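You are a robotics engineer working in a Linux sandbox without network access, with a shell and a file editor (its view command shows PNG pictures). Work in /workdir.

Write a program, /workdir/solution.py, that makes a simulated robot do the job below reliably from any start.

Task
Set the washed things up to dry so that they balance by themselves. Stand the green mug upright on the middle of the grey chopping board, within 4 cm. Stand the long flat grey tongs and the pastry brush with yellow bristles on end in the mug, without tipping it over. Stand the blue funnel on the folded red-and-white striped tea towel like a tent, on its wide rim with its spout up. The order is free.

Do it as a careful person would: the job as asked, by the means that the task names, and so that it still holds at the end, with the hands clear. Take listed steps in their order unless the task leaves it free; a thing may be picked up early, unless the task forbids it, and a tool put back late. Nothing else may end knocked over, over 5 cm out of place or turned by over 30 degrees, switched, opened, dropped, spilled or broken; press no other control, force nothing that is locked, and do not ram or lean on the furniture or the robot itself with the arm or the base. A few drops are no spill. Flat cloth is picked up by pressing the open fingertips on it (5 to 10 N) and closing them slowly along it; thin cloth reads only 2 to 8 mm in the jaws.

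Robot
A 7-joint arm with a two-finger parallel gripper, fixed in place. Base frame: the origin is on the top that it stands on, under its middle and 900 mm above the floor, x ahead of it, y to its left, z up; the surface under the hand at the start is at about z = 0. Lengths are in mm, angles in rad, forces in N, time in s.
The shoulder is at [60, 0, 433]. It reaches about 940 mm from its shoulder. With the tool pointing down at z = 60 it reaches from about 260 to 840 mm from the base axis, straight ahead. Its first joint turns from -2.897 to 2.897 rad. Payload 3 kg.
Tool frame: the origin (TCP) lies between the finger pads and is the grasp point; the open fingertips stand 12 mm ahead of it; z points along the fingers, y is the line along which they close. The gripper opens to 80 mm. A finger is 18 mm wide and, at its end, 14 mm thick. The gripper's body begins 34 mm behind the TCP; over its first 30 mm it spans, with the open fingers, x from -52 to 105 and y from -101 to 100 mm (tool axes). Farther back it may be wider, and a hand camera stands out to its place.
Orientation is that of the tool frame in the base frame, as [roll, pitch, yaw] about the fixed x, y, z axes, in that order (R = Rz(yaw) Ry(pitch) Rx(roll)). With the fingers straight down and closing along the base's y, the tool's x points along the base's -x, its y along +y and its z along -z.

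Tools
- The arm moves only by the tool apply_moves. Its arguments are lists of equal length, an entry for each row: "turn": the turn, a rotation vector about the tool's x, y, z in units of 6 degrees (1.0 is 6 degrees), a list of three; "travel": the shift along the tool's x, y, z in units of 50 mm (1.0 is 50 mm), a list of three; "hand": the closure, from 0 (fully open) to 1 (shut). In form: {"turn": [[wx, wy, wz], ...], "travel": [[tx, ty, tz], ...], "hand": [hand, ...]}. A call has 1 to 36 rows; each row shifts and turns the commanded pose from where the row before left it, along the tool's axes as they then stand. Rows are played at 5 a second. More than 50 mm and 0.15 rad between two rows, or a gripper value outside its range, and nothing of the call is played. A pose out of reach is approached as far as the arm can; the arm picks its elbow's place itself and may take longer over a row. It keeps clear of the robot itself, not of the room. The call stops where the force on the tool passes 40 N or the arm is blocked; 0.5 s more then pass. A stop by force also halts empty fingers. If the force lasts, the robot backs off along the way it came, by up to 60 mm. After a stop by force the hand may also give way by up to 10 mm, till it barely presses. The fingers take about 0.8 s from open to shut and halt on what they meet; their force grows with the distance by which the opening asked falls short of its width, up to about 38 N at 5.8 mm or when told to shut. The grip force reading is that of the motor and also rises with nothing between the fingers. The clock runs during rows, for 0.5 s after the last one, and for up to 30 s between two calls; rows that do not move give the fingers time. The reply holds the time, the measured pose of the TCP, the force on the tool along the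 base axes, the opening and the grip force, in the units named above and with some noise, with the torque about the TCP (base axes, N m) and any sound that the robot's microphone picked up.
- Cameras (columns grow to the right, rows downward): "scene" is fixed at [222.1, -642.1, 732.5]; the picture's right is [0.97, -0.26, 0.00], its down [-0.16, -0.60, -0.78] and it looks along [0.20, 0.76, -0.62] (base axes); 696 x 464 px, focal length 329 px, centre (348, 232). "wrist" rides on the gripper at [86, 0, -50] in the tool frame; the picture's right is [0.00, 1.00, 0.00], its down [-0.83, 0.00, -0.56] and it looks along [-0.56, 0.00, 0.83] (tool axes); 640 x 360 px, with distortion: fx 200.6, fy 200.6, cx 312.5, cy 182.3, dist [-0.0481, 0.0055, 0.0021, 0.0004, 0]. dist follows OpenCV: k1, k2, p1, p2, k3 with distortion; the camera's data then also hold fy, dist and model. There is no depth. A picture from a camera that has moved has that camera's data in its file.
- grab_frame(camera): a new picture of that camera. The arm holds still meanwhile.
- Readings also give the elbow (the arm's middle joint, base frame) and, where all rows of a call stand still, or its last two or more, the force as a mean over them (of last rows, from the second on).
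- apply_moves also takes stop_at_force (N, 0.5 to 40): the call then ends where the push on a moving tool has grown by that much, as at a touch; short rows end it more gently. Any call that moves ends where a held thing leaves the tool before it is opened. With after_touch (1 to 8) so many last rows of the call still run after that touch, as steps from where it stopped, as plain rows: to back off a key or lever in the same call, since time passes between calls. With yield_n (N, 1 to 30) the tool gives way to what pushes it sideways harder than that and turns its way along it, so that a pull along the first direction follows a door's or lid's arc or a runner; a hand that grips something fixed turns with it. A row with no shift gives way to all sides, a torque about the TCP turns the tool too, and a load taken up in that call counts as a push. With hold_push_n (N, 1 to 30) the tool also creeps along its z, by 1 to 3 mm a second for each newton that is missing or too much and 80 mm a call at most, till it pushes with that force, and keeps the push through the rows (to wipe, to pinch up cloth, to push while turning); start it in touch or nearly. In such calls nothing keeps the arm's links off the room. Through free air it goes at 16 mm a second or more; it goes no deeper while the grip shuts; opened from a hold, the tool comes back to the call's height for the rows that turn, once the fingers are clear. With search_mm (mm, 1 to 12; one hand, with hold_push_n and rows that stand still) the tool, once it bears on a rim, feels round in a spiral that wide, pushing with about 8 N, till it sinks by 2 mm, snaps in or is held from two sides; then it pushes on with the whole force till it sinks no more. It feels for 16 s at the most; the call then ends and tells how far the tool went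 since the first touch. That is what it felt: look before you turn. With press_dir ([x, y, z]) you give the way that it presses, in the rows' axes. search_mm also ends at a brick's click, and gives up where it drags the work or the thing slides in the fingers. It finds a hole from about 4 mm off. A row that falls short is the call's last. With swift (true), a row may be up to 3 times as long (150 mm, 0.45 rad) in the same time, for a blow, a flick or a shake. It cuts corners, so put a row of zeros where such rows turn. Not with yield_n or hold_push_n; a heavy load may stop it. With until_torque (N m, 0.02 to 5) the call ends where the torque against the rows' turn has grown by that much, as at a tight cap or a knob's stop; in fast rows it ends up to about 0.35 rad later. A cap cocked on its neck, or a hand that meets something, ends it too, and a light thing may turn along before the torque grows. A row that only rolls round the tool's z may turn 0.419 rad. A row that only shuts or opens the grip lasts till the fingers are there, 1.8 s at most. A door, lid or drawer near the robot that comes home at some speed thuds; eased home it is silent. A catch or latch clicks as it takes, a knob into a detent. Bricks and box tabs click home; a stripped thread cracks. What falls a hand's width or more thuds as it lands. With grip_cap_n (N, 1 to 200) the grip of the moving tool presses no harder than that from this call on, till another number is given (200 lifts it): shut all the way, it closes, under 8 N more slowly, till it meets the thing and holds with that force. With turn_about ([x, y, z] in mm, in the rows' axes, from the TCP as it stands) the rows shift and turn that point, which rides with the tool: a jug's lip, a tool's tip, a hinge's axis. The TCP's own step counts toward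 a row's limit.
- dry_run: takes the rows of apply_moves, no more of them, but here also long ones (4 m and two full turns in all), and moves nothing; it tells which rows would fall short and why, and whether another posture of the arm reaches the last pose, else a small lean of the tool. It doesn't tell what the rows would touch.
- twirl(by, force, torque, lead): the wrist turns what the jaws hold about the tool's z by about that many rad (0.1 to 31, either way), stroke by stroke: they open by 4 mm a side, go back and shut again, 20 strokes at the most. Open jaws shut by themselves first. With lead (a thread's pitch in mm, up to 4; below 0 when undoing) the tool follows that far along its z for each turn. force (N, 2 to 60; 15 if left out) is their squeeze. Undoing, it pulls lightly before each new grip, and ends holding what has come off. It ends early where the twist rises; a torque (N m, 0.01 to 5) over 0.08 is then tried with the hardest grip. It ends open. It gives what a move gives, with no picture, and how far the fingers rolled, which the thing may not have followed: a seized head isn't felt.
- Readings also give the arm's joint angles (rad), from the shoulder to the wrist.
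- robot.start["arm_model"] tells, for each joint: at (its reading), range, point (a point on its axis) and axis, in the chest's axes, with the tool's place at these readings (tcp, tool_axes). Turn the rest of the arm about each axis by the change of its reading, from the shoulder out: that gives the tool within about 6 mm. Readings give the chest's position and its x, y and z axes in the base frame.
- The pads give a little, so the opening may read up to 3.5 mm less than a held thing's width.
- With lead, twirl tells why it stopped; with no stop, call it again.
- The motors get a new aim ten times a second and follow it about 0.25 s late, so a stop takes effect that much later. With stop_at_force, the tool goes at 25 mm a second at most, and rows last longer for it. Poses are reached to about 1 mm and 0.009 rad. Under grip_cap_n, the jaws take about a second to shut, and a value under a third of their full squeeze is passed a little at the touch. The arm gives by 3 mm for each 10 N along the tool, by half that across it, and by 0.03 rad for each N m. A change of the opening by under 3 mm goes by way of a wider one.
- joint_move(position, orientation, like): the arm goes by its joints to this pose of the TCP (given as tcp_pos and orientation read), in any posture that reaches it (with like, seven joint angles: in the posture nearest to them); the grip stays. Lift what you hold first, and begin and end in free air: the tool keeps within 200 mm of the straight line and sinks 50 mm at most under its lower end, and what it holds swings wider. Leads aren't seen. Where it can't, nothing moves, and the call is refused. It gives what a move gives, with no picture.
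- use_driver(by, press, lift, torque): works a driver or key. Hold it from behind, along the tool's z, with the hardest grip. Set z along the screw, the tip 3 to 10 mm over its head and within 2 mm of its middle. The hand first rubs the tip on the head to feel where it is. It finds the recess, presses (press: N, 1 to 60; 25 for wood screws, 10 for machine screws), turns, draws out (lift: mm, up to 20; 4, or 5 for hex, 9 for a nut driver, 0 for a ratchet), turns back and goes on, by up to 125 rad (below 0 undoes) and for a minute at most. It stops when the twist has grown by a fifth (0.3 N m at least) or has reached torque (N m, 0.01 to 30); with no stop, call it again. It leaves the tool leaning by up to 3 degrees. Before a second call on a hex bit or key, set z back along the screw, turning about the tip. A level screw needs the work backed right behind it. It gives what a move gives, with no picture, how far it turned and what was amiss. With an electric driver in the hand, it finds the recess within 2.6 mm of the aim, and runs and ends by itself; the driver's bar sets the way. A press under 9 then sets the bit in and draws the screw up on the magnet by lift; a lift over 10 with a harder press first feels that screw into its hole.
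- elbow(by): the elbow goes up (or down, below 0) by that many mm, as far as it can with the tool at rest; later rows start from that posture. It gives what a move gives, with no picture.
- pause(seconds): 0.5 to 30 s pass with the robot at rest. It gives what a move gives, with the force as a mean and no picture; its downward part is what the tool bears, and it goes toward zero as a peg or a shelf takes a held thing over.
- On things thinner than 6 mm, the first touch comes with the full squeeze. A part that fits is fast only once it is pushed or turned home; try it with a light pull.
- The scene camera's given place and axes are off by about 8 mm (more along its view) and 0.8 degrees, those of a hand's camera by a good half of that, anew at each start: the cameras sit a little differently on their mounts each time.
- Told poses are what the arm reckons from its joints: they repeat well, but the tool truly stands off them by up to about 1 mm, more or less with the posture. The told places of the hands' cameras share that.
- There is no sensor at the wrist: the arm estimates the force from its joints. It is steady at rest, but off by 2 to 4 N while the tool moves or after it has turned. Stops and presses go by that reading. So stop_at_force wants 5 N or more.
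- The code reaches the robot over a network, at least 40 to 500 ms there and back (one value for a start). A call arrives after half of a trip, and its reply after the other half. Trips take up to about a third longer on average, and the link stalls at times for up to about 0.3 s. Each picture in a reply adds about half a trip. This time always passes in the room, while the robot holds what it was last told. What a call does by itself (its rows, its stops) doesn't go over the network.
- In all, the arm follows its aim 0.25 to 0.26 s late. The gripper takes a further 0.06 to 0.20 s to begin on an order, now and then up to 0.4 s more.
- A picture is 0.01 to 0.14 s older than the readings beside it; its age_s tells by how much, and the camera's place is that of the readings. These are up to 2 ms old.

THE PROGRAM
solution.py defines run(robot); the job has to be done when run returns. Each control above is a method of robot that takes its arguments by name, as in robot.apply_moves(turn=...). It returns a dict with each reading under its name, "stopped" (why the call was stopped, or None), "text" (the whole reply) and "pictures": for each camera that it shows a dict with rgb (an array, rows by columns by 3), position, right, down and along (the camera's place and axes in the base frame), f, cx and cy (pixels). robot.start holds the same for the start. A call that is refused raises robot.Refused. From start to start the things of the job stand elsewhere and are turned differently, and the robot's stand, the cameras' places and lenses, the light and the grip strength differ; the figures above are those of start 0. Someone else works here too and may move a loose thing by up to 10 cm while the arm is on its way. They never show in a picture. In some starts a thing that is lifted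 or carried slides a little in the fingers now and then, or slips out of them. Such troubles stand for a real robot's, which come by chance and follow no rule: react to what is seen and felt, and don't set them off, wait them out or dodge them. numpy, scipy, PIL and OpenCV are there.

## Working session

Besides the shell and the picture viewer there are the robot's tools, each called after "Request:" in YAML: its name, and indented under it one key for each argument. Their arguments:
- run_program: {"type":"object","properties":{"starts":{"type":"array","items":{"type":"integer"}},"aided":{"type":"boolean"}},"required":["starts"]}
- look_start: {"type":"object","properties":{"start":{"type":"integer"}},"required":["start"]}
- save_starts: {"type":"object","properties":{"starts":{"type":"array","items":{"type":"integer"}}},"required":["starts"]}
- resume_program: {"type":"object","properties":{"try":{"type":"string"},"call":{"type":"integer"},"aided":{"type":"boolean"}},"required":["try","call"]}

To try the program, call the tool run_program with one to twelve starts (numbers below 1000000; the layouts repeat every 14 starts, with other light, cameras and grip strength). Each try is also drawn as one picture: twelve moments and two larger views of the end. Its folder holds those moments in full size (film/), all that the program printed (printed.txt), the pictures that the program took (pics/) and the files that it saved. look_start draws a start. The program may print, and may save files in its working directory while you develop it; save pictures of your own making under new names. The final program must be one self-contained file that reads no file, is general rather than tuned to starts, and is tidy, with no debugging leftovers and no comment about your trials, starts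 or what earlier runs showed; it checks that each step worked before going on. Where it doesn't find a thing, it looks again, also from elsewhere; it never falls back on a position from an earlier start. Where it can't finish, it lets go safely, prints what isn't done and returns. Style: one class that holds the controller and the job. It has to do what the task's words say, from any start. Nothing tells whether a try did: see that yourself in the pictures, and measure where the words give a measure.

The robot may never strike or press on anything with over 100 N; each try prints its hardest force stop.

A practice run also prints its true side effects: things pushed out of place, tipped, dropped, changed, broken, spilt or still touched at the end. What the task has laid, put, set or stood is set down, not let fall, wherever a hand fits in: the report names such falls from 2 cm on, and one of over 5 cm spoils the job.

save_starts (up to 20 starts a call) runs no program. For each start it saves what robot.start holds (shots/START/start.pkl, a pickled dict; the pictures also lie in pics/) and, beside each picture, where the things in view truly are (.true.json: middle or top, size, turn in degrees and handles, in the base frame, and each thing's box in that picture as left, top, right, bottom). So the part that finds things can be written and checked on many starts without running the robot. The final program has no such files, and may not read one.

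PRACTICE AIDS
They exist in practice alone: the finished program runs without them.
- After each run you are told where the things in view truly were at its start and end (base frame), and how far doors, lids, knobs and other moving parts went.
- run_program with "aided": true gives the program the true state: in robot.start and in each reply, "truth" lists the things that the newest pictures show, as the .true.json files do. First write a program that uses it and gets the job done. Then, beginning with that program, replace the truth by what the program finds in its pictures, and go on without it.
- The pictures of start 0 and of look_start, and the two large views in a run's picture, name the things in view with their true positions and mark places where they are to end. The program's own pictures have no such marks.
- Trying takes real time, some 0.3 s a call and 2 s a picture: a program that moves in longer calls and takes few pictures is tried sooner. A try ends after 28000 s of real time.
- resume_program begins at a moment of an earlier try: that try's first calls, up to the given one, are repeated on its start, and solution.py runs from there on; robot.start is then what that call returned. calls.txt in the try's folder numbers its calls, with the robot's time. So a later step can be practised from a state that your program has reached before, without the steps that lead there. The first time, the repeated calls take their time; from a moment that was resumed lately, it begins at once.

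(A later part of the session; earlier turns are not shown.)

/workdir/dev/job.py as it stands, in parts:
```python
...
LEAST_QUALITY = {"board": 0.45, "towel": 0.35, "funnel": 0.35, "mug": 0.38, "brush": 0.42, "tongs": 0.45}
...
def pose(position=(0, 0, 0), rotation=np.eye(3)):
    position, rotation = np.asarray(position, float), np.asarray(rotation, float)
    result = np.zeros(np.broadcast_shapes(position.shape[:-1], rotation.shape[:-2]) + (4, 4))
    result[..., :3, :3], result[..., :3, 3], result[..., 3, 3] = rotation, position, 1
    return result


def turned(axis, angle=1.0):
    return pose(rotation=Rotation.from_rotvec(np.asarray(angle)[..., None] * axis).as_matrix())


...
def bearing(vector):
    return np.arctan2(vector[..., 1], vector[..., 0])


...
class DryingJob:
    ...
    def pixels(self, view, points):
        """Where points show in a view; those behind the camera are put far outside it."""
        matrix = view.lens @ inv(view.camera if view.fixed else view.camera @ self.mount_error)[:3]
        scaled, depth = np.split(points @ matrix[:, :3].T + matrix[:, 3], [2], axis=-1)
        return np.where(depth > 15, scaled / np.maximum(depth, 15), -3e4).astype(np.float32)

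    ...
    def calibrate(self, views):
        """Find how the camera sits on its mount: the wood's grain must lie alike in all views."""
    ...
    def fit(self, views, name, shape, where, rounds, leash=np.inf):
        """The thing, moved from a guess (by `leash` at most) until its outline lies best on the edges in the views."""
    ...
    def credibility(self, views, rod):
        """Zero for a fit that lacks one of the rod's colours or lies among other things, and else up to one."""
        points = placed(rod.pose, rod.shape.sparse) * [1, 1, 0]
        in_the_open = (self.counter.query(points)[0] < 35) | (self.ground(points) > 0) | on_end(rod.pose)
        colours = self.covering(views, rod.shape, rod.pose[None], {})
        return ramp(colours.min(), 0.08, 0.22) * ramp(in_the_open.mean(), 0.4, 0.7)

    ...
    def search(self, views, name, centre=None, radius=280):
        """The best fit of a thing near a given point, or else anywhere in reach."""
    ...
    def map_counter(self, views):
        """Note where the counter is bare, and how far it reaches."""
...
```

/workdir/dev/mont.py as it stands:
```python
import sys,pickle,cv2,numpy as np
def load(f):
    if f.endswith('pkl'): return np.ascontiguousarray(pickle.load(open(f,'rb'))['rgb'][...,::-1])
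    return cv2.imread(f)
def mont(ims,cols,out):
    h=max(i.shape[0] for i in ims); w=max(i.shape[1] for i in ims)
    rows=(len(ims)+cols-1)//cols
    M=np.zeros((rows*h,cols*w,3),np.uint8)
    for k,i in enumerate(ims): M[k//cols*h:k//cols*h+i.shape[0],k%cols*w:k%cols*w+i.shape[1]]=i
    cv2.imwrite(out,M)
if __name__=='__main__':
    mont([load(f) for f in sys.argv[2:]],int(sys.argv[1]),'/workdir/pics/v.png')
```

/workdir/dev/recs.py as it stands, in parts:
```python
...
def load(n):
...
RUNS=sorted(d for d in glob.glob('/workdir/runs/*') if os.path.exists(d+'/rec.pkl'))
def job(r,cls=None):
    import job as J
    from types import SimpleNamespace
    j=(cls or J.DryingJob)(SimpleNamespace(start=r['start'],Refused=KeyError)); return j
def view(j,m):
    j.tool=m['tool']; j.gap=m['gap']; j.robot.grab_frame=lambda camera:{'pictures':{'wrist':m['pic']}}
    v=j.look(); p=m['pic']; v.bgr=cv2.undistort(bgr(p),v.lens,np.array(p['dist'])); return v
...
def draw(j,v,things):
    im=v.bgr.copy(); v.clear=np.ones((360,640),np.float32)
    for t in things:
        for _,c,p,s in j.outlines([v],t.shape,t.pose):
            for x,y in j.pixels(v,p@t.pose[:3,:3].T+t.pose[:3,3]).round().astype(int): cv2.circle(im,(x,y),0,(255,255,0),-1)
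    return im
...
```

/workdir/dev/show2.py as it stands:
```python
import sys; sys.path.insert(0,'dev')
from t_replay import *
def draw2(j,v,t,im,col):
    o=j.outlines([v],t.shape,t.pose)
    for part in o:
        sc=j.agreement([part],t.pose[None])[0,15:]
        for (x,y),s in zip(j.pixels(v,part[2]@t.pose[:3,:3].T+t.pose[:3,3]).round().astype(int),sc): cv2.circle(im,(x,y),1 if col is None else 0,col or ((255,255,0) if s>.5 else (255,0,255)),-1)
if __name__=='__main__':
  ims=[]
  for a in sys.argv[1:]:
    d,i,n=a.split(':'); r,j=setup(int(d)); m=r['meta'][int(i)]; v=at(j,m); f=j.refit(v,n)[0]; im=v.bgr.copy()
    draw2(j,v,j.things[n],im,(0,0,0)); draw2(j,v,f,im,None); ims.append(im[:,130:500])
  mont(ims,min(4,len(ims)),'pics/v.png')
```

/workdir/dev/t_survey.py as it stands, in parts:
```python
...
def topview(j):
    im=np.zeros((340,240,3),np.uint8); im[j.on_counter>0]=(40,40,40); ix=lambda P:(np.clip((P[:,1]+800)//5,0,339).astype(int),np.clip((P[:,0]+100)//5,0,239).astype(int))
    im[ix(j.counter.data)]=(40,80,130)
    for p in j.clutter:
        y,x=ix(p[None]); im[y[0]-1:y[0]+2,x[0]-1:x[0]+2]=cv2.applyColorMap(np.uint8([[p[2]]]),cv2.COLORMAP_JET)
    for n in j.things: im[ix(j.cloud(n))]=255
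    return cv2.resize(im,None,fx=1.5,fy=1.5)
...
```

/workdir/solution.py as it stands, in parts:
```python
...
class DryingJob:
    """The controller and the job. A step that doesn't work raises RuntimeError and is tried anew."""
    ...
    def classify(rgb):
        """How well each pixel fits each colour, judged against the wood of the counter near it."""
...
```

View /workdir/runs/024_start3009/film.png

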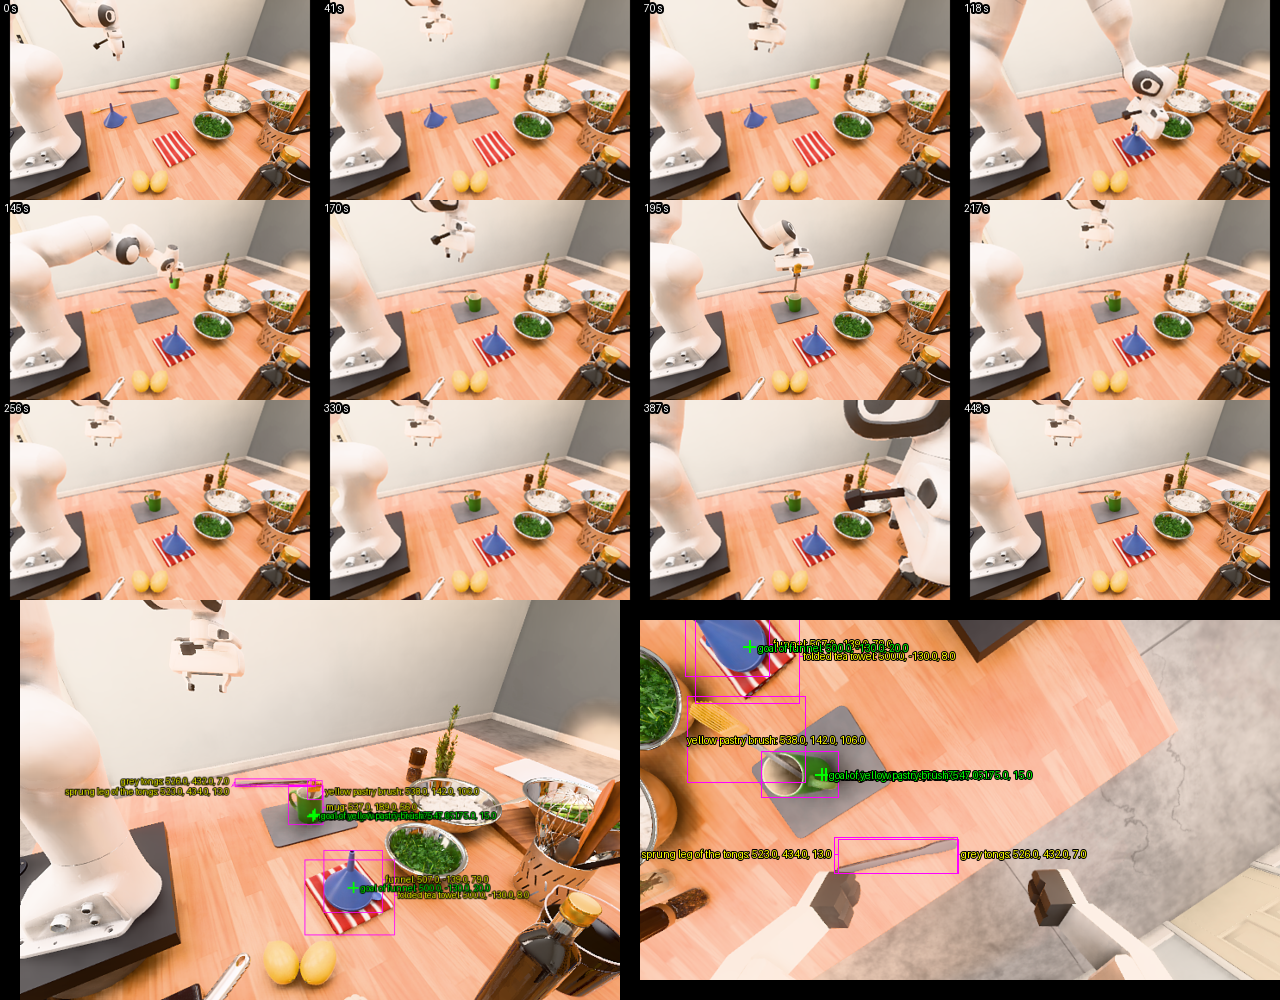

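```bash
cd /workdir && cat dev/t_survey.py; cat src/z_debug.py; cat dev/ed.py; ls dev; ls runs | sed 's/_start.*//' | uniq -c; ls runs/*/rec.pkl | wc -l
```

```text
import sys,time; sys.path.insert(0,'dev')
from recs import *
from multiprocessing import Pool
cv2.setNumThreads(1)
def topview(j):
    im=np.zeros((340,240,3),np.uint8); im[j.on_counter>0]=(40,40,40); ix=lambda P:(np.clip((P[:,1]+800)//5,0,339).astype(int),np.clip((P[:,0]+100)//5,0,239).astype(int))
    im[ix(j.counter.data)]=(40,80,130)
    for p in j.clutter:
        y,x=ix(p[None]); im[y[0]-1:y[0]+2,x[0]-1:x[0]+2]=cv2.applyColorMap(np.uint8([[p[2]]]),cv2.COLORMAP_JET)
    for n in j.things: im[ix(j.cloud(n))]=255
    return cv2.resize(im,None,fx=1.5,fy=1.5)
def one(d):
    r=load(d); j=job(r); t=time.time(); k=[i for i,m in enumerate(r['meta']) if 'survey' not in m['why']]; k=k[0] if k else len(r['meta'])
    vs=[view(j,m) for m in r['meta'][:k]]; j.calibrate(vs); j.map_counter(vs); s=d.split('/')[-1]; E=[]
    for n in ('board','towel','funnel','mug','brush','tongs'):
        f=j.things[n]=j.search(vs,n); e=err(n,f,r['meta'][k-1]['T']); E.append(np.r_[e,f.quality])
        if f.quality<.6 or abs(e).max()>4: s+=' %s %.2f %s'%(n[:3],f.quality,fmt(e))
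    j.map_clutter(vs)
    pickle.dump(dict(mount_error=j.mount_error,on_counter=j.on_counter,counter=j.counter,clutter=j.clutter),open(d+'/state.pkl','wb'))
    return s+' %d %.0fs'%([f.shape is x for x in j.shapes[n]].index(True),time.time()-t),E,topview(j)
if __name__=='__main__':
    with Pool(2) as p: R=p.map(one,[d for d in RUNS if len(sys.argv)<2 or any(d.endswith('start'+a) or '/'+a+'_' in d for a in sys.argv[1:])],1)
    print('; '.join(r[0] for r in R))
    print(np.nanmedian(abs(np.array([r[1] for r in R])),0).round(2).tolist())
    mont([r[2] for r in R[:8]],4,'pics/v.png')


# ---------------------------------------------------------------- development only
import pickle, time, traceback
def true_pose(name, T):
    key={'mug':'mug','funnel':'funnel','tongs':'grey tongs','brush':'yellow pastry brush','board':'grey chopping board','towel':'folded tea towel'}[name]
    t=T.get(key)
    if t is None or 'yaw' not in t: return None
    c=np.array(t['centre']); a=np.radians(t['yaw']+180*(name=='tongs'))
    if name in MATS: return pose(c*[1,1,0])@turned(Z,a)
    if name=='mug': return pose(c-heading(a)*18.5-Z*47.8)@turned(Z,a)
    if name=='funnel': return pose(c-heading(a)*10-Z*62.7)@turned(Z,a)
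    span=t['foot_top_z'][1]-t['foot_top_z'][0]
    if span<45: return pose(c)@turned(Z,a)@turned(X,np.pi/2 if span>28 and name=='tongs' else 0.)
    el=np.arcsin(min(1,(span-6)/2/HALF_LENGTH[name]))
    m=true_pose('mug',T)[:3,3]
    opts=[pose(c)@turned(Z,a)@turned(Y,s*el) for s in (1,-1)]
    return min(opts,key=lambda P:norm((c-np.sign(P[2,0])*HALF_LENGTH[name]*P[:3,0]-m)[:2]))
class Spy:
    def __init__(s,robot): s.r=robot; s.start=robot.start; s.Refused=robot.Refused; s.T={}; s.n=0; s.clock=0; s.log=[]; s.note(robot.start); s.job=None; s.k=0
    def note(s,rep):
        s.clock=rep.get('clock',s.clock); s.fresh=[]
        for th in rep.get('truth') or []:
            if 'centre' in th: s.T[th['name']]=th; s.fresh.append(th['name'])
    def __getattr__(s,k):
        def f(**kw):
            rep=getattr(s.r,k)(**kw); s.n+=1; s.note(rep)
            s.log.append((k,kw,{a:b for a,b in rep.items() if a not in('truth','text')},dict(s.T)))
            if k=='joint_move' or (rep.get('stopped') and 'as much' not in rep['stopped']): s.job.say(k,rep.get('stopped'))
            return rep
        return f
class Debug(DryingJob):
    def say(s,*a): s.out.write(f'[{s.robot.n} {s.robot.clock:.0f}s] '+' '.join(str(x) for x in a)+'\n'); s.out.flush()
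    def __init__(s,robot):
        s.out=open('log.txt','w'); s.meta=[]; np.set_printoptions(suppress=True,precision=2,linewidth=200)
        super().__init__(Spy(robot)); s.robot.job=s
    def tr(s,name):
        key={'tongs':'grey tongs','brush':'yellow pastry brush','board':'grey chopping board','towel':'folded tea towel'}.get(name,name)
        t=s.robot.T.get(key); return '' if not t else ' '.join(str(t.get(k)) for k in('centre','yaw','tilt','foot_top_z')).replace('.0','')
    def mug_has_stayed(s):
        g=super().mug_has_stayed(); s.say('  stayed',g,[(P-s.things['mug'].pose)[:2,3].round().tolist() for P in s.sightings]); return g
    def look(s,camera='wrist'):
        v=super().look(camera)
        if camera=='scene': return v
        s.meta.append(dict(call=s.robot.n,tool=s.tool,gap=s.gap,held=s.held and (s.held.name,s.held.grip.copy()),things={k:t.pose.copy() for k,t in s.things.items()},why=[f.name for f in traceback.extract_stack()][-6:-1]))
        if s.held and s.robot.T:
            P=s.things[s.held.name].pose; c=placed(P,np.array([{'mug':[18.5,0,47.5],'funnel':[10,0,62.5]}.get(s.held.name,[0,0,0])]))[0]
            s.say('  held',s.held.name,'gap',s.gap,'model',c.round(),round(np.degrees(bearing(P[:3,0]))),round(np.degrees(np.arccos(abs(P[2,2])))),'true',s.tr(s.held.name))
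        return v
    def plan(s,name,g,c):
        t=time.process_time(); p=super().plan(name,g,c)
        if p is None: s.say('plan',name,None,len(g))
        else:
            a=s.things[name].pose@p.grasp; b=p.goal@p.grasp
            s.say('plan',name,'cost %.1f'%p.cost,'at',p.grasp[:3,3].round(),'tilt %.2f -> %.2f'%(np.arccos(-a[2,2]-1e-9*np.sign(-a[2,2])),np.arccos(-b[2,2]*.999999)),'wrist %.1f -> %.1f'%(s.wrist_angle(a),s.wrist_angle(b)),'axis',p.goal[:3,0],'cpu %.1f'%(time.process_time()-t))
        return p
    def release(s):
        n=s.held.name; s.say('release',n,'lowest %.1f'%s.cloud(n)[:,2].min(),'q',s.joints); super().release()
    def inspect(s,name):
        was=set(s.doubtful); r=super().inspect(name)
        for n in [n for n in s.shapes if n in was-s.doubtful]:
            t=s.things.get(n)
            s.say('  seen',n,*((t.pose[:3,3].round(),t.pose[:3,0],'q %.2f'%getattr(t,'quality',0)) if t else ['LOST']),'done' if n not in MATS and s.is_done(n) else '','true',s.tr(n))
        return r
    def refit(s,view,name):
        P=s.things[name].pose; f,mv=super().refit(view,name); d,a=apart(P,f.pose)
        s.say('  refit',name,'q %.2f n %d d %.0f a %.0f'%(f.quality,f.length,d,np.degrees(a)),'MOVED'*mv); return f,mv
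    def transfer(s,name):
        try: super().transfer(name)
        except Exception as e: s.say('TROUBLE',repr(e),s.tool[:3,3].round(),'gap',s.gap,'q',s.joints); raise
    def run(s):
        try: super().run()
        except Exception: s.say(traceback.format_exc()); raise
        finally:
            s.say('END',{n:bool(s.is_done(n)) for n in ('funnel','mug',*RODS)})
            pickle.dump(dict(start=s.robot.start,log=s.robot.log,meta=s.meta),open('rec.pkl','wb'))
class Peek(Debug):
    def feel(s,*path,step=5):
        if not s.held and step==5: s.look()
        return super().feel(*path,step=step)
    def set_opening(s,o):
        if o==0: s.look()
        super().set_opening(o)
class Far(Debug):
    def grasps(s,name):
        G,c=super().grasps(name); k=c>={'mug':9,'tongs':3.9}.get(name,-1)*(s.tries[name]<=2)-.5
        return G[k],c[k]
class Topple(Debug):
    first=True; lying=False
    def lay_bys(s,name):
        P,c=super().lay_bys(name)
        if not s.lying: return P,c
        P=np.array([pose(p[:3,3]*[1,1,0])@turned(Z,a)@r for p in P[::7] for a in around(8) for r in s.shapes[name][0].rests[1:3]])
        return P,s.random.random(len(P))
    def survey(s):
        super().survey()
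        if s.first:
            s.first=False; s.lying=True
            for n in ('funnel','mug'):
                try: s.pick(n,s.plan(n,*s.lay_bys(n)).grasp); s.put(n)
                except Exception as e:
                    s.say('topple failed',repr(e))
                    if s.held: s.lying=False; s.let_go(); s.lying=True
                s.review(n)
            s.lying=False
def run(robot):
    MODE(robot).run()
import re
def sub(f,a,b):
    f='/workdir/src/'+f; s=open(f).read(); assert s.count(a)==1,(s.count(a),a[:60]); open(f,'w').write(s.replace(a,b))
def method(f,name,new):
    f='/workdir/src/'+f; s=open(f).read()
    m=re.search(r'^    def %s\(.*?(?=^    def |^    @|^    # ---|^def |^class |\Z)'%name,s,re.S|re.M); assert m,name
    tail=re.search(r'\n*\Z',m.group(0)).group(0)
    open(f,'w').write(s[:m.start()]+(new.strip('\n')+tail if new else '')+s[m.end():])
audit.py
base.py
cal.py
calls.py
cam.py
ed.py
final_v1.py
final_v2.py
final_v3.py
job.py
jobd.py
mont.py
mounts.pkl
plantest.py
recs.py
show.py
show2.py
show3.py
show4.py
show5.py
show6.py
stats.py
t_bottom.py
t_false.py
t_far.py
t_near.py
t_plan.py
t_replay.py
t_shape.py
t_stay.py
t_survey.py
      1 002
      1 004
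      3 005
      6 006
      4 007
      6 008
      7 009
      9 010
      3 011
     10 012
     12 013
      4 014
      1 015
      1 016
      1 017
      7 018
     12 019
      3 020
      2 021
      1 022
      1 023
     12 024
63
```

```bash
cd /workdir && python dev/mont.py 2 runs/024_start3009/pics/00{3,6,8}_wrist.png runs/024_start3009/pics/01{1,3,6}_wrist.png; head -45 runs/024_start3009/calls.txt | cut -c1-150; cat runs/024_start3009/pics/003_wrist.json
```

```text
1 1.3 s apply_moves
2 3.9 s apply_moves
3 4.1 s grab_frame
4 7.1 s apply_moves
5 7.3 s grab_frame
6 10.4 s apply_moves
7 10.6 s grab_frame
8 15.5 s apply_moves
9 15.7 s grab_frame
10 19.0 s apply_moves
11 19.2 s grab_frame
12 40.6 s apply_moves
13 40.9 s grab_frame
14 43.3 s apply_moves
15 43.5 s grab_frame
16 46.2 s apply_moves
17 46.4 s grab_frame
18 48.9 s apply_moves
19 49.1 s grab_frame
20 64.1 s apply_moves
21 64.3 s grab_frame
22 67.1 s apply_moves
23 67.3 s grab_frame
24 70.0 s apply_moves
25 70.2 s grab_frame
26 72.9 s apply_moves
27 73.1 s grab_frame
28 96.6 s apply_moves
29 96.8 s grab_frame
30 98.2 s apply_moves
31 98.4 s grab_frame
32 101.3 s apply_moves
33 102.8 s apply_moves
34 104.3 s apply_moves
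35 106.2 s apply_moves
36 106.4 s grab_frame
37 110.9 s apply_moves
38 111.1 s grab_frame
39 112.5 s apply_moves
40 116.0 s apply_moves
41 116.2 s grab_frame
42 117.6 s apply_moves
43 119.1 s apply_moves
44 120.6 s apply_moves
45 122.3 s apply_moves
{"position": [306.4, 345.6, 463.2], "right": [-0.8118, 0.5839, -0.0045], "down": [0.5771, 0.8034, 0.1467], "along": [0.0892, 0.1165, -0.9892], "f": 200.6, "cx": 312.5, "cy": 182.3, "fy": 200.6, "dist": [-0.0481, 0.0055, 0.0021, 0.0004, 0], "model": "radial", "age_s": 0.112}
```

View /workdir/pics/v.png

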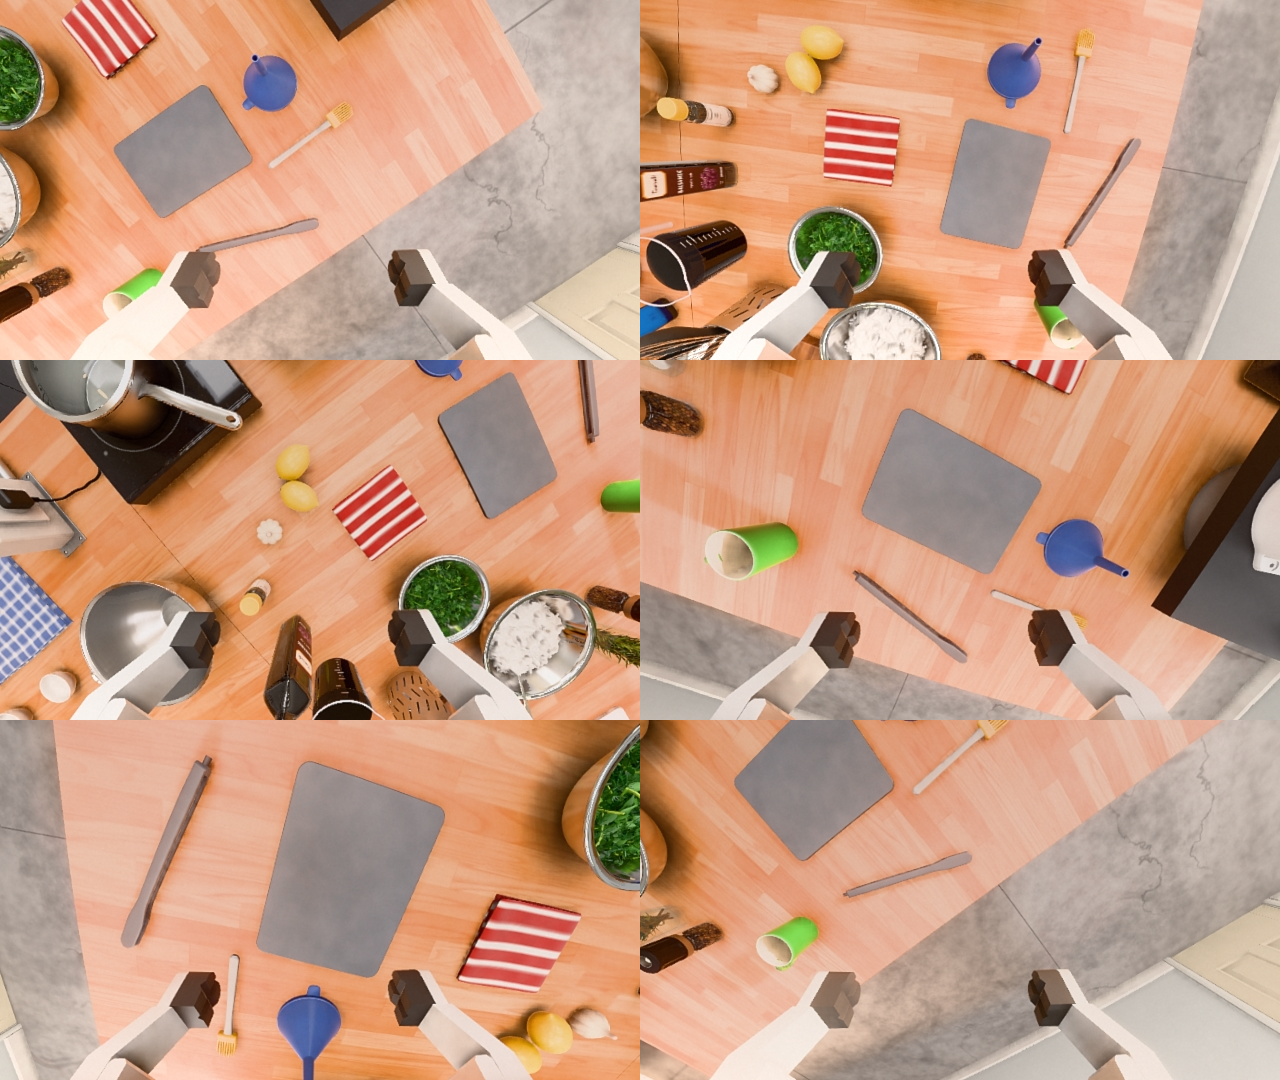

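```bash
cd /workdir && cat dev/recs.py; cat > dev/t_cls.py <<'E'
import sys; sys.path.insert(0,'.')
import numpy as np, cv2
from solution import *
ims=[]
for f in sys.argv[1:]:
    b=cv2.imread(f); rgb=b[...,::-1].astype(np.float32)/255
    c=DryingJob.classify(rgb)
    h=cv2.cvtColor(cv2.GaussianBlur(rgb,(0,0),.6),cv2.COLOR_RGB2HSV)[...,0]; h=(h+60)%360-60
    hv=cv2.applyColorMap(np.clip(h*255/40,0,255).astype(np.uint8),cv2.COLORMAP_JET)
    v=(np.dstack([c['dark'],c['wood'],c['striped']])*255).astype(np.uint8)
    ims.append(np.hstack([b,hv,v]))
im=np.vstack(ims); cv2.imwrite('pics/v.png',cv2.resize(im,None,fx=.7,fy=.7,interpolation=cv2.INTER_AREA))
E
python dev/t_cls.py runs/024_start3009/pics/0{03,06,13}_wrist.png
```

```text
import pickle,glob,numpy as np,cv2,sys
sys.path.insert(0,'/workdir/dev')
from mont import mont
def load(n):
    d=sorted(glob.glob(f'/workdir/runs/*_start{n}'))[-1] if isinstance(n,int) else n
    r=pickle.load(open(d+'/rec.pkl','rb'))
    for m in r['meta']:
        k,kw,rep,T=r['log'][m['call']-1]; m['pic']=rep['pictures']['wrist']; m['T']=T
        if os.path.basename(d)<'011':
            F=np.diag([-1.,-1,1,1])
            if 'tongs' in m['things']: m['things']['tongs']=m['things']['tongs']@F
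            if m['held'] and m['held'][0]=='tongs': m['held']=('tongs',m['held'][1]@F)
    return r
def bgr(p): return np.ascontiguousarray(p['rgb'][...,::-1])
import os
RUNS=sorted(d for d in glob.glob('/workdir/runs/*') if os.path.exists(d+'/rec.pkl'))
def job(r,cls=None):
    import job as J
    from types import SimpleNamespace
    j=(cls or J.DryingJob)(SimpleNamespace(start=r['start'],Refused=KeyError)); return j
def view(j,m):
    j.tool=m['tool']; j.gap=m['gap']; j.robot.grab_frame=lambda camera:{'pictures':{'wrist':m['pic']}}
    v=j.look(); p=m['pic']; v.bgr=cv2.undistort(bgr(p),v.lens,np.array(p['dist'])); return v
def evid(j,v):
    c=v.colours; o=np.zeros((360,640,3),np.float32)
    for k,col in dict(wood=(20,40,70),grey=(90,90,90),streak=(160,160,160),blue=(255,0,0),green=(0,255,0),yellow=(0,255,255),striped=(0,0,255),slate=(60,30,0)).items(): o+=c[k][...,None]*np.array(col,np.float32)
    o=np.clip(o,0,255).astype(np.uint8); u=j.unscreened(v)
    cv2.drawContours(o,cv2.findContours((u<.5).astype(np.uint8),cv2.RETR_LIST,1)[0],-1,(255,0,255),1)
    return o
def draw(j,v,things):
    im=v.bgr.copy(); v.clear=np.ones((360,640),np.float32)
    for t in things:
        for _,c,p,s in j.outlines([v],t.shape,t.pose):
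            for x,y in j.pixels(v,p@t.pose[:3,:3].T+t.pose[:3,3]).round().astype(int): cv2.circle(im,(x,y),0,(255,255,0),-1)
    return im
def err(name,t,T):
    from jobd import true_pose,bearing,wrapped
    P=true_pose(name,T)
    if P is None: return np.full(4,np.nan)
    d=t.pose[:3,3]-P[:3,3]
    if name in('tongs','brush'):
        return np.r_[d@P[:3,:3],np.degrees(np.arccos(np.clip(t.pose[:3,0]@P[:3,0],-1,1)))]
    a=np.degrees(wrapped(bearing(t.pose[:3,0])-bearing(P[:3,0])))
    return np.r_[d,(a+45)%90-45 if name in('board','towel') else a]
def fmt(e): return '(%s)'%' '.join('%.0f'%x for x in e)
```

View /workdir/pics/v.png

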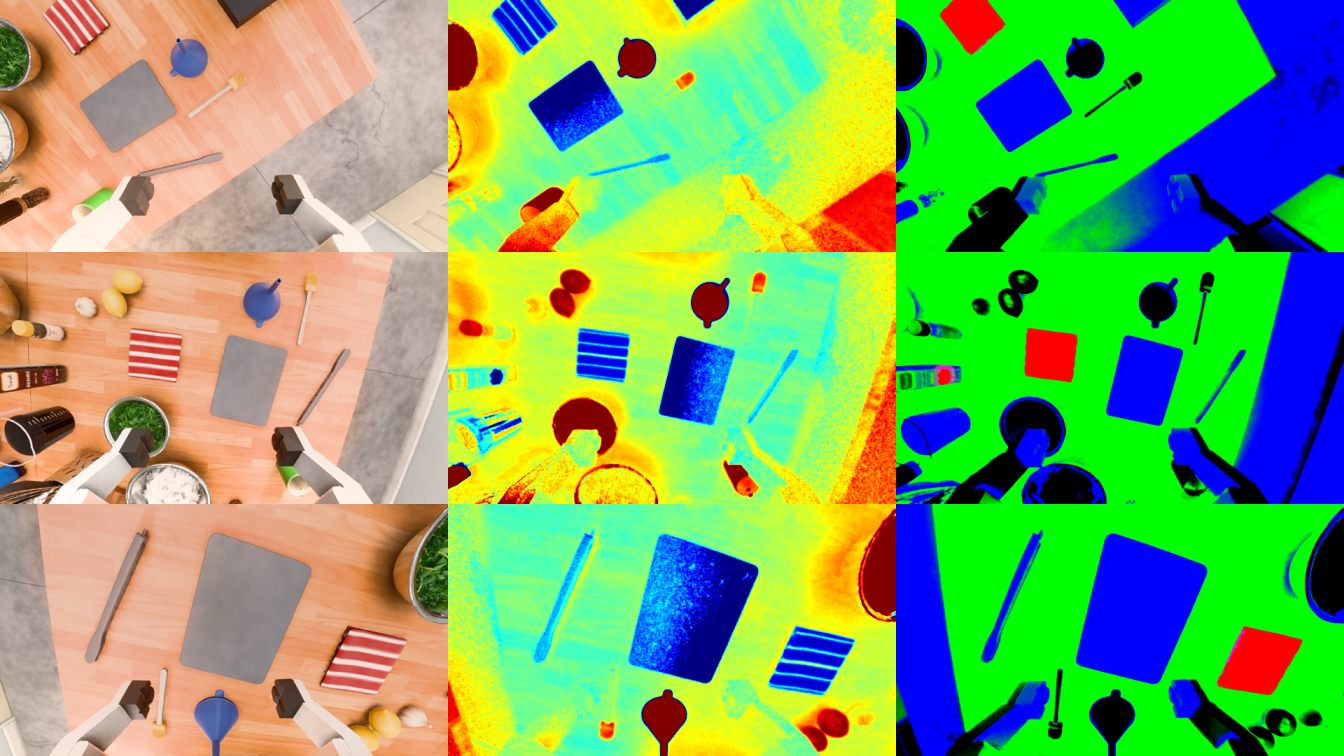

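```bash
cd /workdir && cat build.sh; cat > dev/picrec.py <<'E'
import sys,json,glob,time; sys.path.insert(0,'/workdir/dev')
from recs import *
import job as J
R0=load(RUNS[-1])
def campose(p): return J.pose(p['position'],J.Rotation.from_matrix(np.column_stack([p[a] for a in('right','down','along')])).as_matrix())
MOUNT=np.linalg.inv(R0['meta'][0]['tool'])@campose(R0['meta'][0]['pic'])
def metas(d):
    out=[]
    for f in sorted(glob.glob(d+'/pics/*_wrist.png'))[1:]:
        p=json.load(open(f[:-3]+'json')); p['rgb']=np.ascontiguousarray(cv2.imread(f)[...,::-1])
        out.append(dict(pic=p,gap=80.,tool=campose(p)@np.linalg.inv(MOUNT),file=f))
    return out
E
cat > /tmp/t1.py <<'E'
import sys; sys.path.insert(0,'dev')
from picrec import *
from t_survey import topview
np.set_printoptions(suppress=True,precision=3)
M=metas('runs/024_start3009'); j=job(R0); vs=[]; ims=[]
for k in (5,9,13):
    vs=[view(j,m) for m in M[:k]]
    j.calibrate(vs); j.map_counter(vs); print(j.mount_error)
    for n in j.shapes:
        if n in j.doubtful:
            f=j.search(vs,n); print(k,n,f.pose[:3,3],f.pose[:3,0],f.quality,f.length)
            if f.quality>J.LEAST_QUALITY[n]: j.things[n]=f; j.doubtful.discard(n)
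    ims.append(topview(j))
mont(ims,3,'pics/v.png')
E
export OMP_NUM_THREADS=1; python /tmp/t1.py
```

```text
#!/bin/bash
cd /workdir
cat src/a_head.py src/b_motion.py src/c_pictures.py src/c_find.py src/c_see.py src/d_job.py > dev/job.py
sed "s/MODE(robot)/${1:-Debug}(robot)/" src/z_debug.py | cat dev/job.py - > dev/jobd.py
if [ "$1" = final ]; then cp dev/job.py solution.py; else cp dev/jobd.py solution.py; fi
[[ 0.996 -0.006  0.014  2.686]
 [ 0.006  0.996  0.003 -0.014]
 [-0.01   0.001  1.     7.307]
 [ 0.     0.     0.     1.   ]]
5 board [543.148 178.078   0.   ] [-0.996  0.087  0.   ] 0.8806528344804329 829
5 towel [ 499.553 -131.056    0.   ] [-1.     0.001  0.   ] 0.7582491279551478 429
5 mug [820.828 372.223   0.   ] [0.803 0.596 0.   ] 0.6127204161137343 145
5 funnel [288.789 178.597   0.   ] [0.998 0.055 0.   ] 0.612551793105406 541
5 tongs [523.538 431.953   7.299] [-0.919  0.393 -0.021] 0.4268702853462807 509
5 brush [288.827 319.35    4.99 ] [-1.    -0.006  0.018] 0.7408287196974211 316
[[ 0.997 -0.007  0.012  3.284]
 [ 0.007  0.997  0.002  0.365]
 [-0.01   0.002  1.     7.573]
 [ 0.     0.     0.     1.   ]]
9 tongs [524.191 431.379   7.299] [-0.92   0.391 -0.016] 0.43490755278254234 818
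[[ 0.997 -0.007  0.01   4.033]
 [ 0.007  0.997  0.002  0.475]
 [-0.01   0.002  1.     7.71 ]
 [ 0.     0.     0.     1.   ]]
13 tongs [816.037 429.94  130.54 ] [0.035 0.568 0.822] 0.0412714625615487 559
```

View /workdir/pics/v.png

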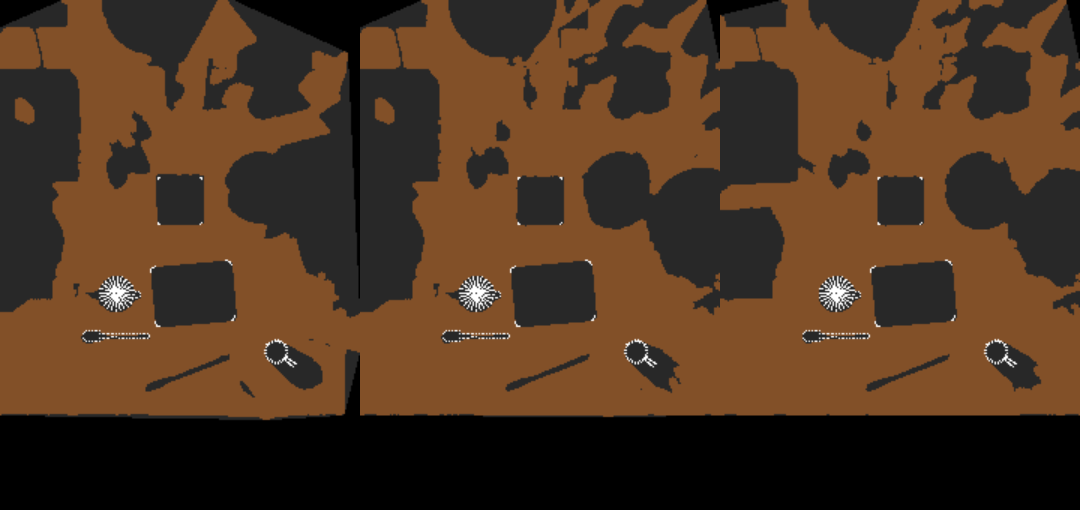

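```bash
cd /workdir && cat > /tmp/t2.py <<'E'
import sys; sys.path.insert(0,'dev')
from picrec import *
np.set_printoptions(suppress=True,precision=3)
M=metas('runs/024_start3009'); j=job(R0); ims=[]
vs=[view(j,m) for m in M[:5]]
j.calibrate(vs); j.map_counter(vs)
f=j.search(vs,'tongs'); print(f.quality,j.credibility(vs,f),[f.shape is s for s in j.shapes['tongs']])
for s in j.shapes['tongs']:
    g=j.fit(vs,'tongs',s,J.pose(f.pose[:3,3]*[1,1,0])@J.turned(J.Z,J.bearing(f.pose[:3,0]))@s.rests[0],15); print(g.quality,g.length,g.pose[:3,3])
for v in vs:
    g=j.fit([v],'tongs',f.shape,f.pose,0); h=j.fit([v],'tongs',f.shape,f.pose,10); print(g.quality,g.length,h.quality,h.pose[:3,3]-f.pose[:3,3])
    c=j.pixels(v,f.pose[:3,3][None])[0].astype(int)
    d=cv2.cvtColor((v.colours['dark']*255).astype(np.uint8),cv2.COLOR_GRAY2BGR)
    for im in (draw(j,v,[f]),d):
        ims.append(cv2.resize(cv2.getRectSubPix(im,(170,170),(float(c[0]),float(c[1]))),None,fx=2,fy=2,interpolation=cv2.INTER_NEAREST))
mont(ims,4,'pics/v.png')
E
export OMP_NUM_THREADS=1; python /tmp/t2.py
```

```text
0.4292744969682056 1.0 [True, False, False]
0.4279472388859142 507 [523.251 432.042   7.298]
0.3077066263780908 532 [528.136 440.82   12.097]
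0.32398894288940244 840 [518.947 420.437  11.067]
0.3875382657234485 91 0.4166824853682256 [ 6.643 -0.68  -0.001]
0.3682994581513891 114 0.3920925234640957 [ 4.102 -3.072 -0.001]
0.24469660458060494 69 0.34309086487406776 [-7.771 14.012  0.001]
0.3702694268989538 121 0.38910928798642586 [ 0.658 -1.576  0.006]
0.4570926095591858 175 0.46525136290274216 [-0.795  0.827  0.004]
```

View /workdir/pics/v.png

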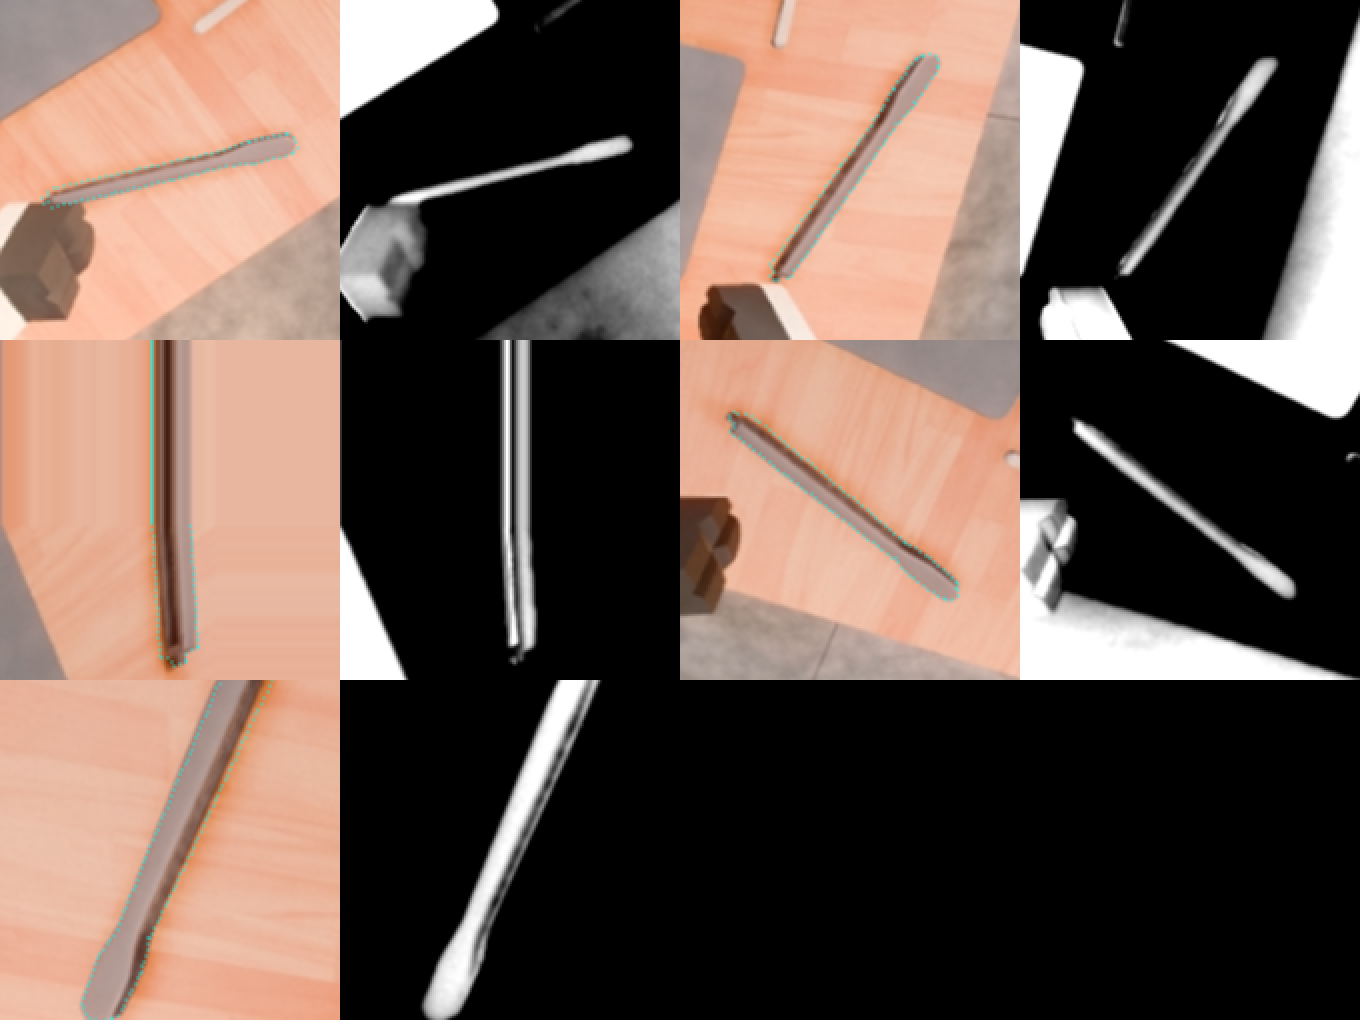

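```bash
cd /workdir && cat dev/t_false.py; cat dev/t_replay.py; for d in runs/*; do [ -f $d/rec.pkl ] && echo -n "$(basename $d | sed s/_start/:/) "; done
```

```text
import sys; sys.path.insert(0,'dev')
from t_replay import *
from show2 import draw2
from jobd import placed
def one(d):
    r,j=setup(d); M=r['meta']; k=[i for i,m in enumerate(M) if 'survey' not in m['why']]; k=k[0] if k else len(M)
    vs=[view(j,m) for m in M[:k]]; out={}
    for n in ('board','towel','funnel','mug','brush','tongs'):
        f=j.search(vs,n); c=j.covering(vs,f.shape,f.pose[None],{}).min()
        keep=[v.screens for v in vs]; big=[np.vstack([placed(f.pose,p)+o for o in ([8,8,0],[-8,8,0],[8,-8,0],[-8,-8,0])]) for _,p in f.shape.pieces]
        for v in vs: v.screens=v.screens+big
        g=j.search(vs,n); cg=j.covering(vs,g.shape,g.pose[None],{}).min()
        o=j.outlines(vs,g.shape,g.pose); crop=np.zeros((160,160,3),np.uint8)
        if o:
            v=max(o,key=lambda p:len(p[2]))[0]; im=v.bgr.copy(); draw2(j,v,g,im,(255,255,0)); x,y=j.pixels(v,g.pose[:3,3]); crop=cv2.getRectSubPix(im,(160,160),(float(np.clip(x,80,560)),float(np.clip(y,80,280))))
            cv2.putText(crop,'%s %s %.2f'%(d.split('start')[-1],n[:3],g.quality),(2,12),0,.45,(255,0,0),1)
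        for v,s in zip(vs,keep): v.screens=s
        j.things[n]=f; out[n]=(f.quality,c,f.length,g.quality,cg,g.length,crop,g.pose[:2,3].round())
    return out
if __name__=='__main__':
    with Pool(2) as p: R=p.map(one,RUNS,1)
    for n in R[0]:
        A=np.array([r[n][:6] for r in R]); print(n,'true q,c,n min',A[:,:3].min(0).round(2),'false top',[(*A[i,3:].round(2).tolist(),R[i][n][7].tolist()) for i in np.argsort(-A[:,3])[:4]])
    C=sorted([r[n] for r in R for n in r],key=lambda x:-x[3])[:24]; mont([c[6] for c in C],8,'pics/v.png')
import sys,time; sys.path.insert(0,'dev')
from recs import *
from jobd import true_pose,SimpleNamespace,RODS,inv,Rotation
from multiprocessing import Pool
cv2.setNumThreads(1)
def setup(d):
    r=load(d); j=job(r); d=d if isinstance(d,str) else sorted(glob.glob(f'/workdir/runs/*_start{d}'))[-1]
    j.__dict__.update(pickle.load(open(d+'/state.pkl','rb'))); return r,j
def at(j,m):
    j.things={k:SimpleNamespace(pose=P,shape=j.shapes[k][0]) for k,P in m['things'].items()}
    j.held=m['held'] and SimpleNamespace(name=m['held'][0],grip=m['held'][1],contents=[]); return view(j,m)
def one(d):
    r,j=setup(d); s=d.split('start')[-1]+':'; M=r['meta']; mode=sys.argv[1]; Q=[]
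    for i,m in enumerate(M):
        if mode=='hover' and m['why'][-1] in ('pick','feel'):
            v=at(j,m); n=min(('mug','funnel',*RODS),key=lambda n:np.linalg.norm((m['things'][n]-m['tool'])[:2,3]))
            f,mv=j.refit(v,n); e=err(n,f,m['T'])
            if mv or f.quality<.6 or abs(e[:2]).max()>3: s+=' %d%s %.2f%s%s'%(i,n[:3],f.quality,fmt(e),'!'*mv)
        if mode=='held' and m['held']:
            v=at(j,m); n=m['held'][0]; f0=(j.screen([v],n),j.fit([v],n,j.things[n].shape,j.things[n].pose,0))[1]; f,mv=j.refit(v,n)
            D=inv(j.things[n].pose)@f.pose; e=np.r_[D[:3,3],np.degrees(np.arccos(min(1,D[0,0] if n in RODS else D[2,2])))]
            if mv or f.quality<.6: s+=' %d%s %.2f%s%s'%(i,n[:3],f.quality,fmt(e),'!'*mv)
            b={'mug':'board','funnel':'towel'}.get(n,'mug')
            if np.linalg.norm((j.things[b].pose-j.things[n].pose)[:2,3])<90: f,mv=j.refit(v,b); s+=' [%s %.2f %d%s]'%(b[:2],f.quality,f.length,'!'*mv)
        if mode=='inspect' and 'inspect' in m['why'] and (i+1==len(M) or 'inspect' not in M[i+1]['why']):
            vs=[at(j,x) for x in M[i-2:i+1] if x['why']==m['why']]; T=m['T']
            for n in ('funnel','mug','brush','tongs'):
                P=true_pose(n,T)
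                if np.linalg.norm((P-(m['tool']+M[i-1]['tool'])/2)[:2,3])>190 : continue
                f=j.things[n]=j.search(vs,n,j.things[n].pose[:3,3]); e=err(n,f,T)
                if f.quality<.5 or abs(e).max()>7: s+=' %d%s%s %.2f%s'%(i,n[:3],'^' if abs(P[2,0])>.5 else '',f.quality,fmt(e))
    return s
if __name__=='__main__':
    with Pool(2) as p: R=p.map(one,[d for d in RUNS if len(sys.argv)<3 or any(d.endswith('start'+a) or '/'+a+'_' in d for a in sys.argv[2:])],1)
    print('\n'.join(R).replace('-0 ','0 '))
006:140 006:141 006:142 006:143 006:144 006:151 007:146 007:148 007:149 007:152 008:16 008:27 008:31 008:33 008:38 008:7 009:154 009:155 009:156 009:157 009:158 009:159 009:160 010:155 010:158 010:161 010:162 010:163 010:164 010:165 010:166 010:167 011:169 011:176 011:180 012:182 012:184 012:185 012:186 012:187 012:188 012:189 012:191 012:192 012:193 014:1008 014:1015 014:1016 014:1019 018:1020 018:1021 018:1024 018:1026 018:1028 018:1031 018:1032 020:1010 020:1019 020:1021 021:1019 021:1021 022:2001 023:2001 
```

```bash
cd /workdir && ls shots | wc -l; cat > dev/t_all.py <<'E'
"""Full first survey on every run's pictures; caches the state."""
import sys; sys.path.insert(0,'/workdir/dev')
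from picrec import *
from multiprocessing import Pool
cv2.setNumThreads(1)
ALL=list({d.split('start')[-1]:d for d in sorted(glob.glob('/workdir/runs/*')) if os.path.basename(d)>='010'}.values())
def first_views(j,d): return [view(j,m) for m in metas(d,5)]
def one(d):
    j=job(R0); vs=first_views(j,d); j.calibrate(vs); j.map_counter(vs); s=d.split('start')[-1]
    for n in j.shapes:
        f=j.things[n]=j.search(vs,n)
        if f.quality<.6: s+=' %s %.2f'%(n[:3],f.quality)
    pickle.dump((dict(mount_error=j.mount_error,on_counter=j.on_counter,counter=j.counter),{n:(t.pose,[t.shape is x for x in j.shapes[n]].index(True),t.quality) for n,t in j.things.items()}),open(d+'/'+sys.argv[1]+'.pkl','wb'))
    return s
if __name__=='__main__':
    with Pool(2) as p: print('; '.join(p.map(one,ALL,1)))
E
sed -i 's/^def metas(d):/def metas(d,k=999):/; s/\[1:\]:$/[1:k+1]:/' dev/picrec.py
export OMP_NUM_THREADS=1; time python dev/t_all.py old
```

```text
40multiprocessing.pool.RemoteTraceback: 
"""
Traceback (most recent call last):
  File "/workdir/dev/t_all.py", line 9, in one
    j=job(R0); vs=first_views(j,d); j.calibrate(vs); j.map_counter(vs); s=d.split('start')[-1]
                                                     ~~~~~~~~~~~~~^^^^
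  File "/workdir/dev/job.py", line 744, in map_counter
    shown, seen = self.fused(views, "wood", grid)
                  ~~~~~~~~~~^^^^^^^^^^^^^^^^^^^^^
  File "/workdir/dev/job.py", line 542, in fused
    return layers[..., 0], layers[..., 1]
           ~~~~~~^^^^^^^^
TypeError: 'int' object is not subscriptable
"""

The above exception was the direct cause of the following exception:

Traceback (most recent call last):
  File "/workdir/dev/t_all.py", line 16, in <module>
    with Pool(2) as p: print('; '.join(p.map(one,ALL,1)))
                                       ~~~~~^^^^^^^^^^^
TypeError: 'int' object is not subscriptable

real	8m15.401s
user	16m8.319s
sys	0m1.650s
```

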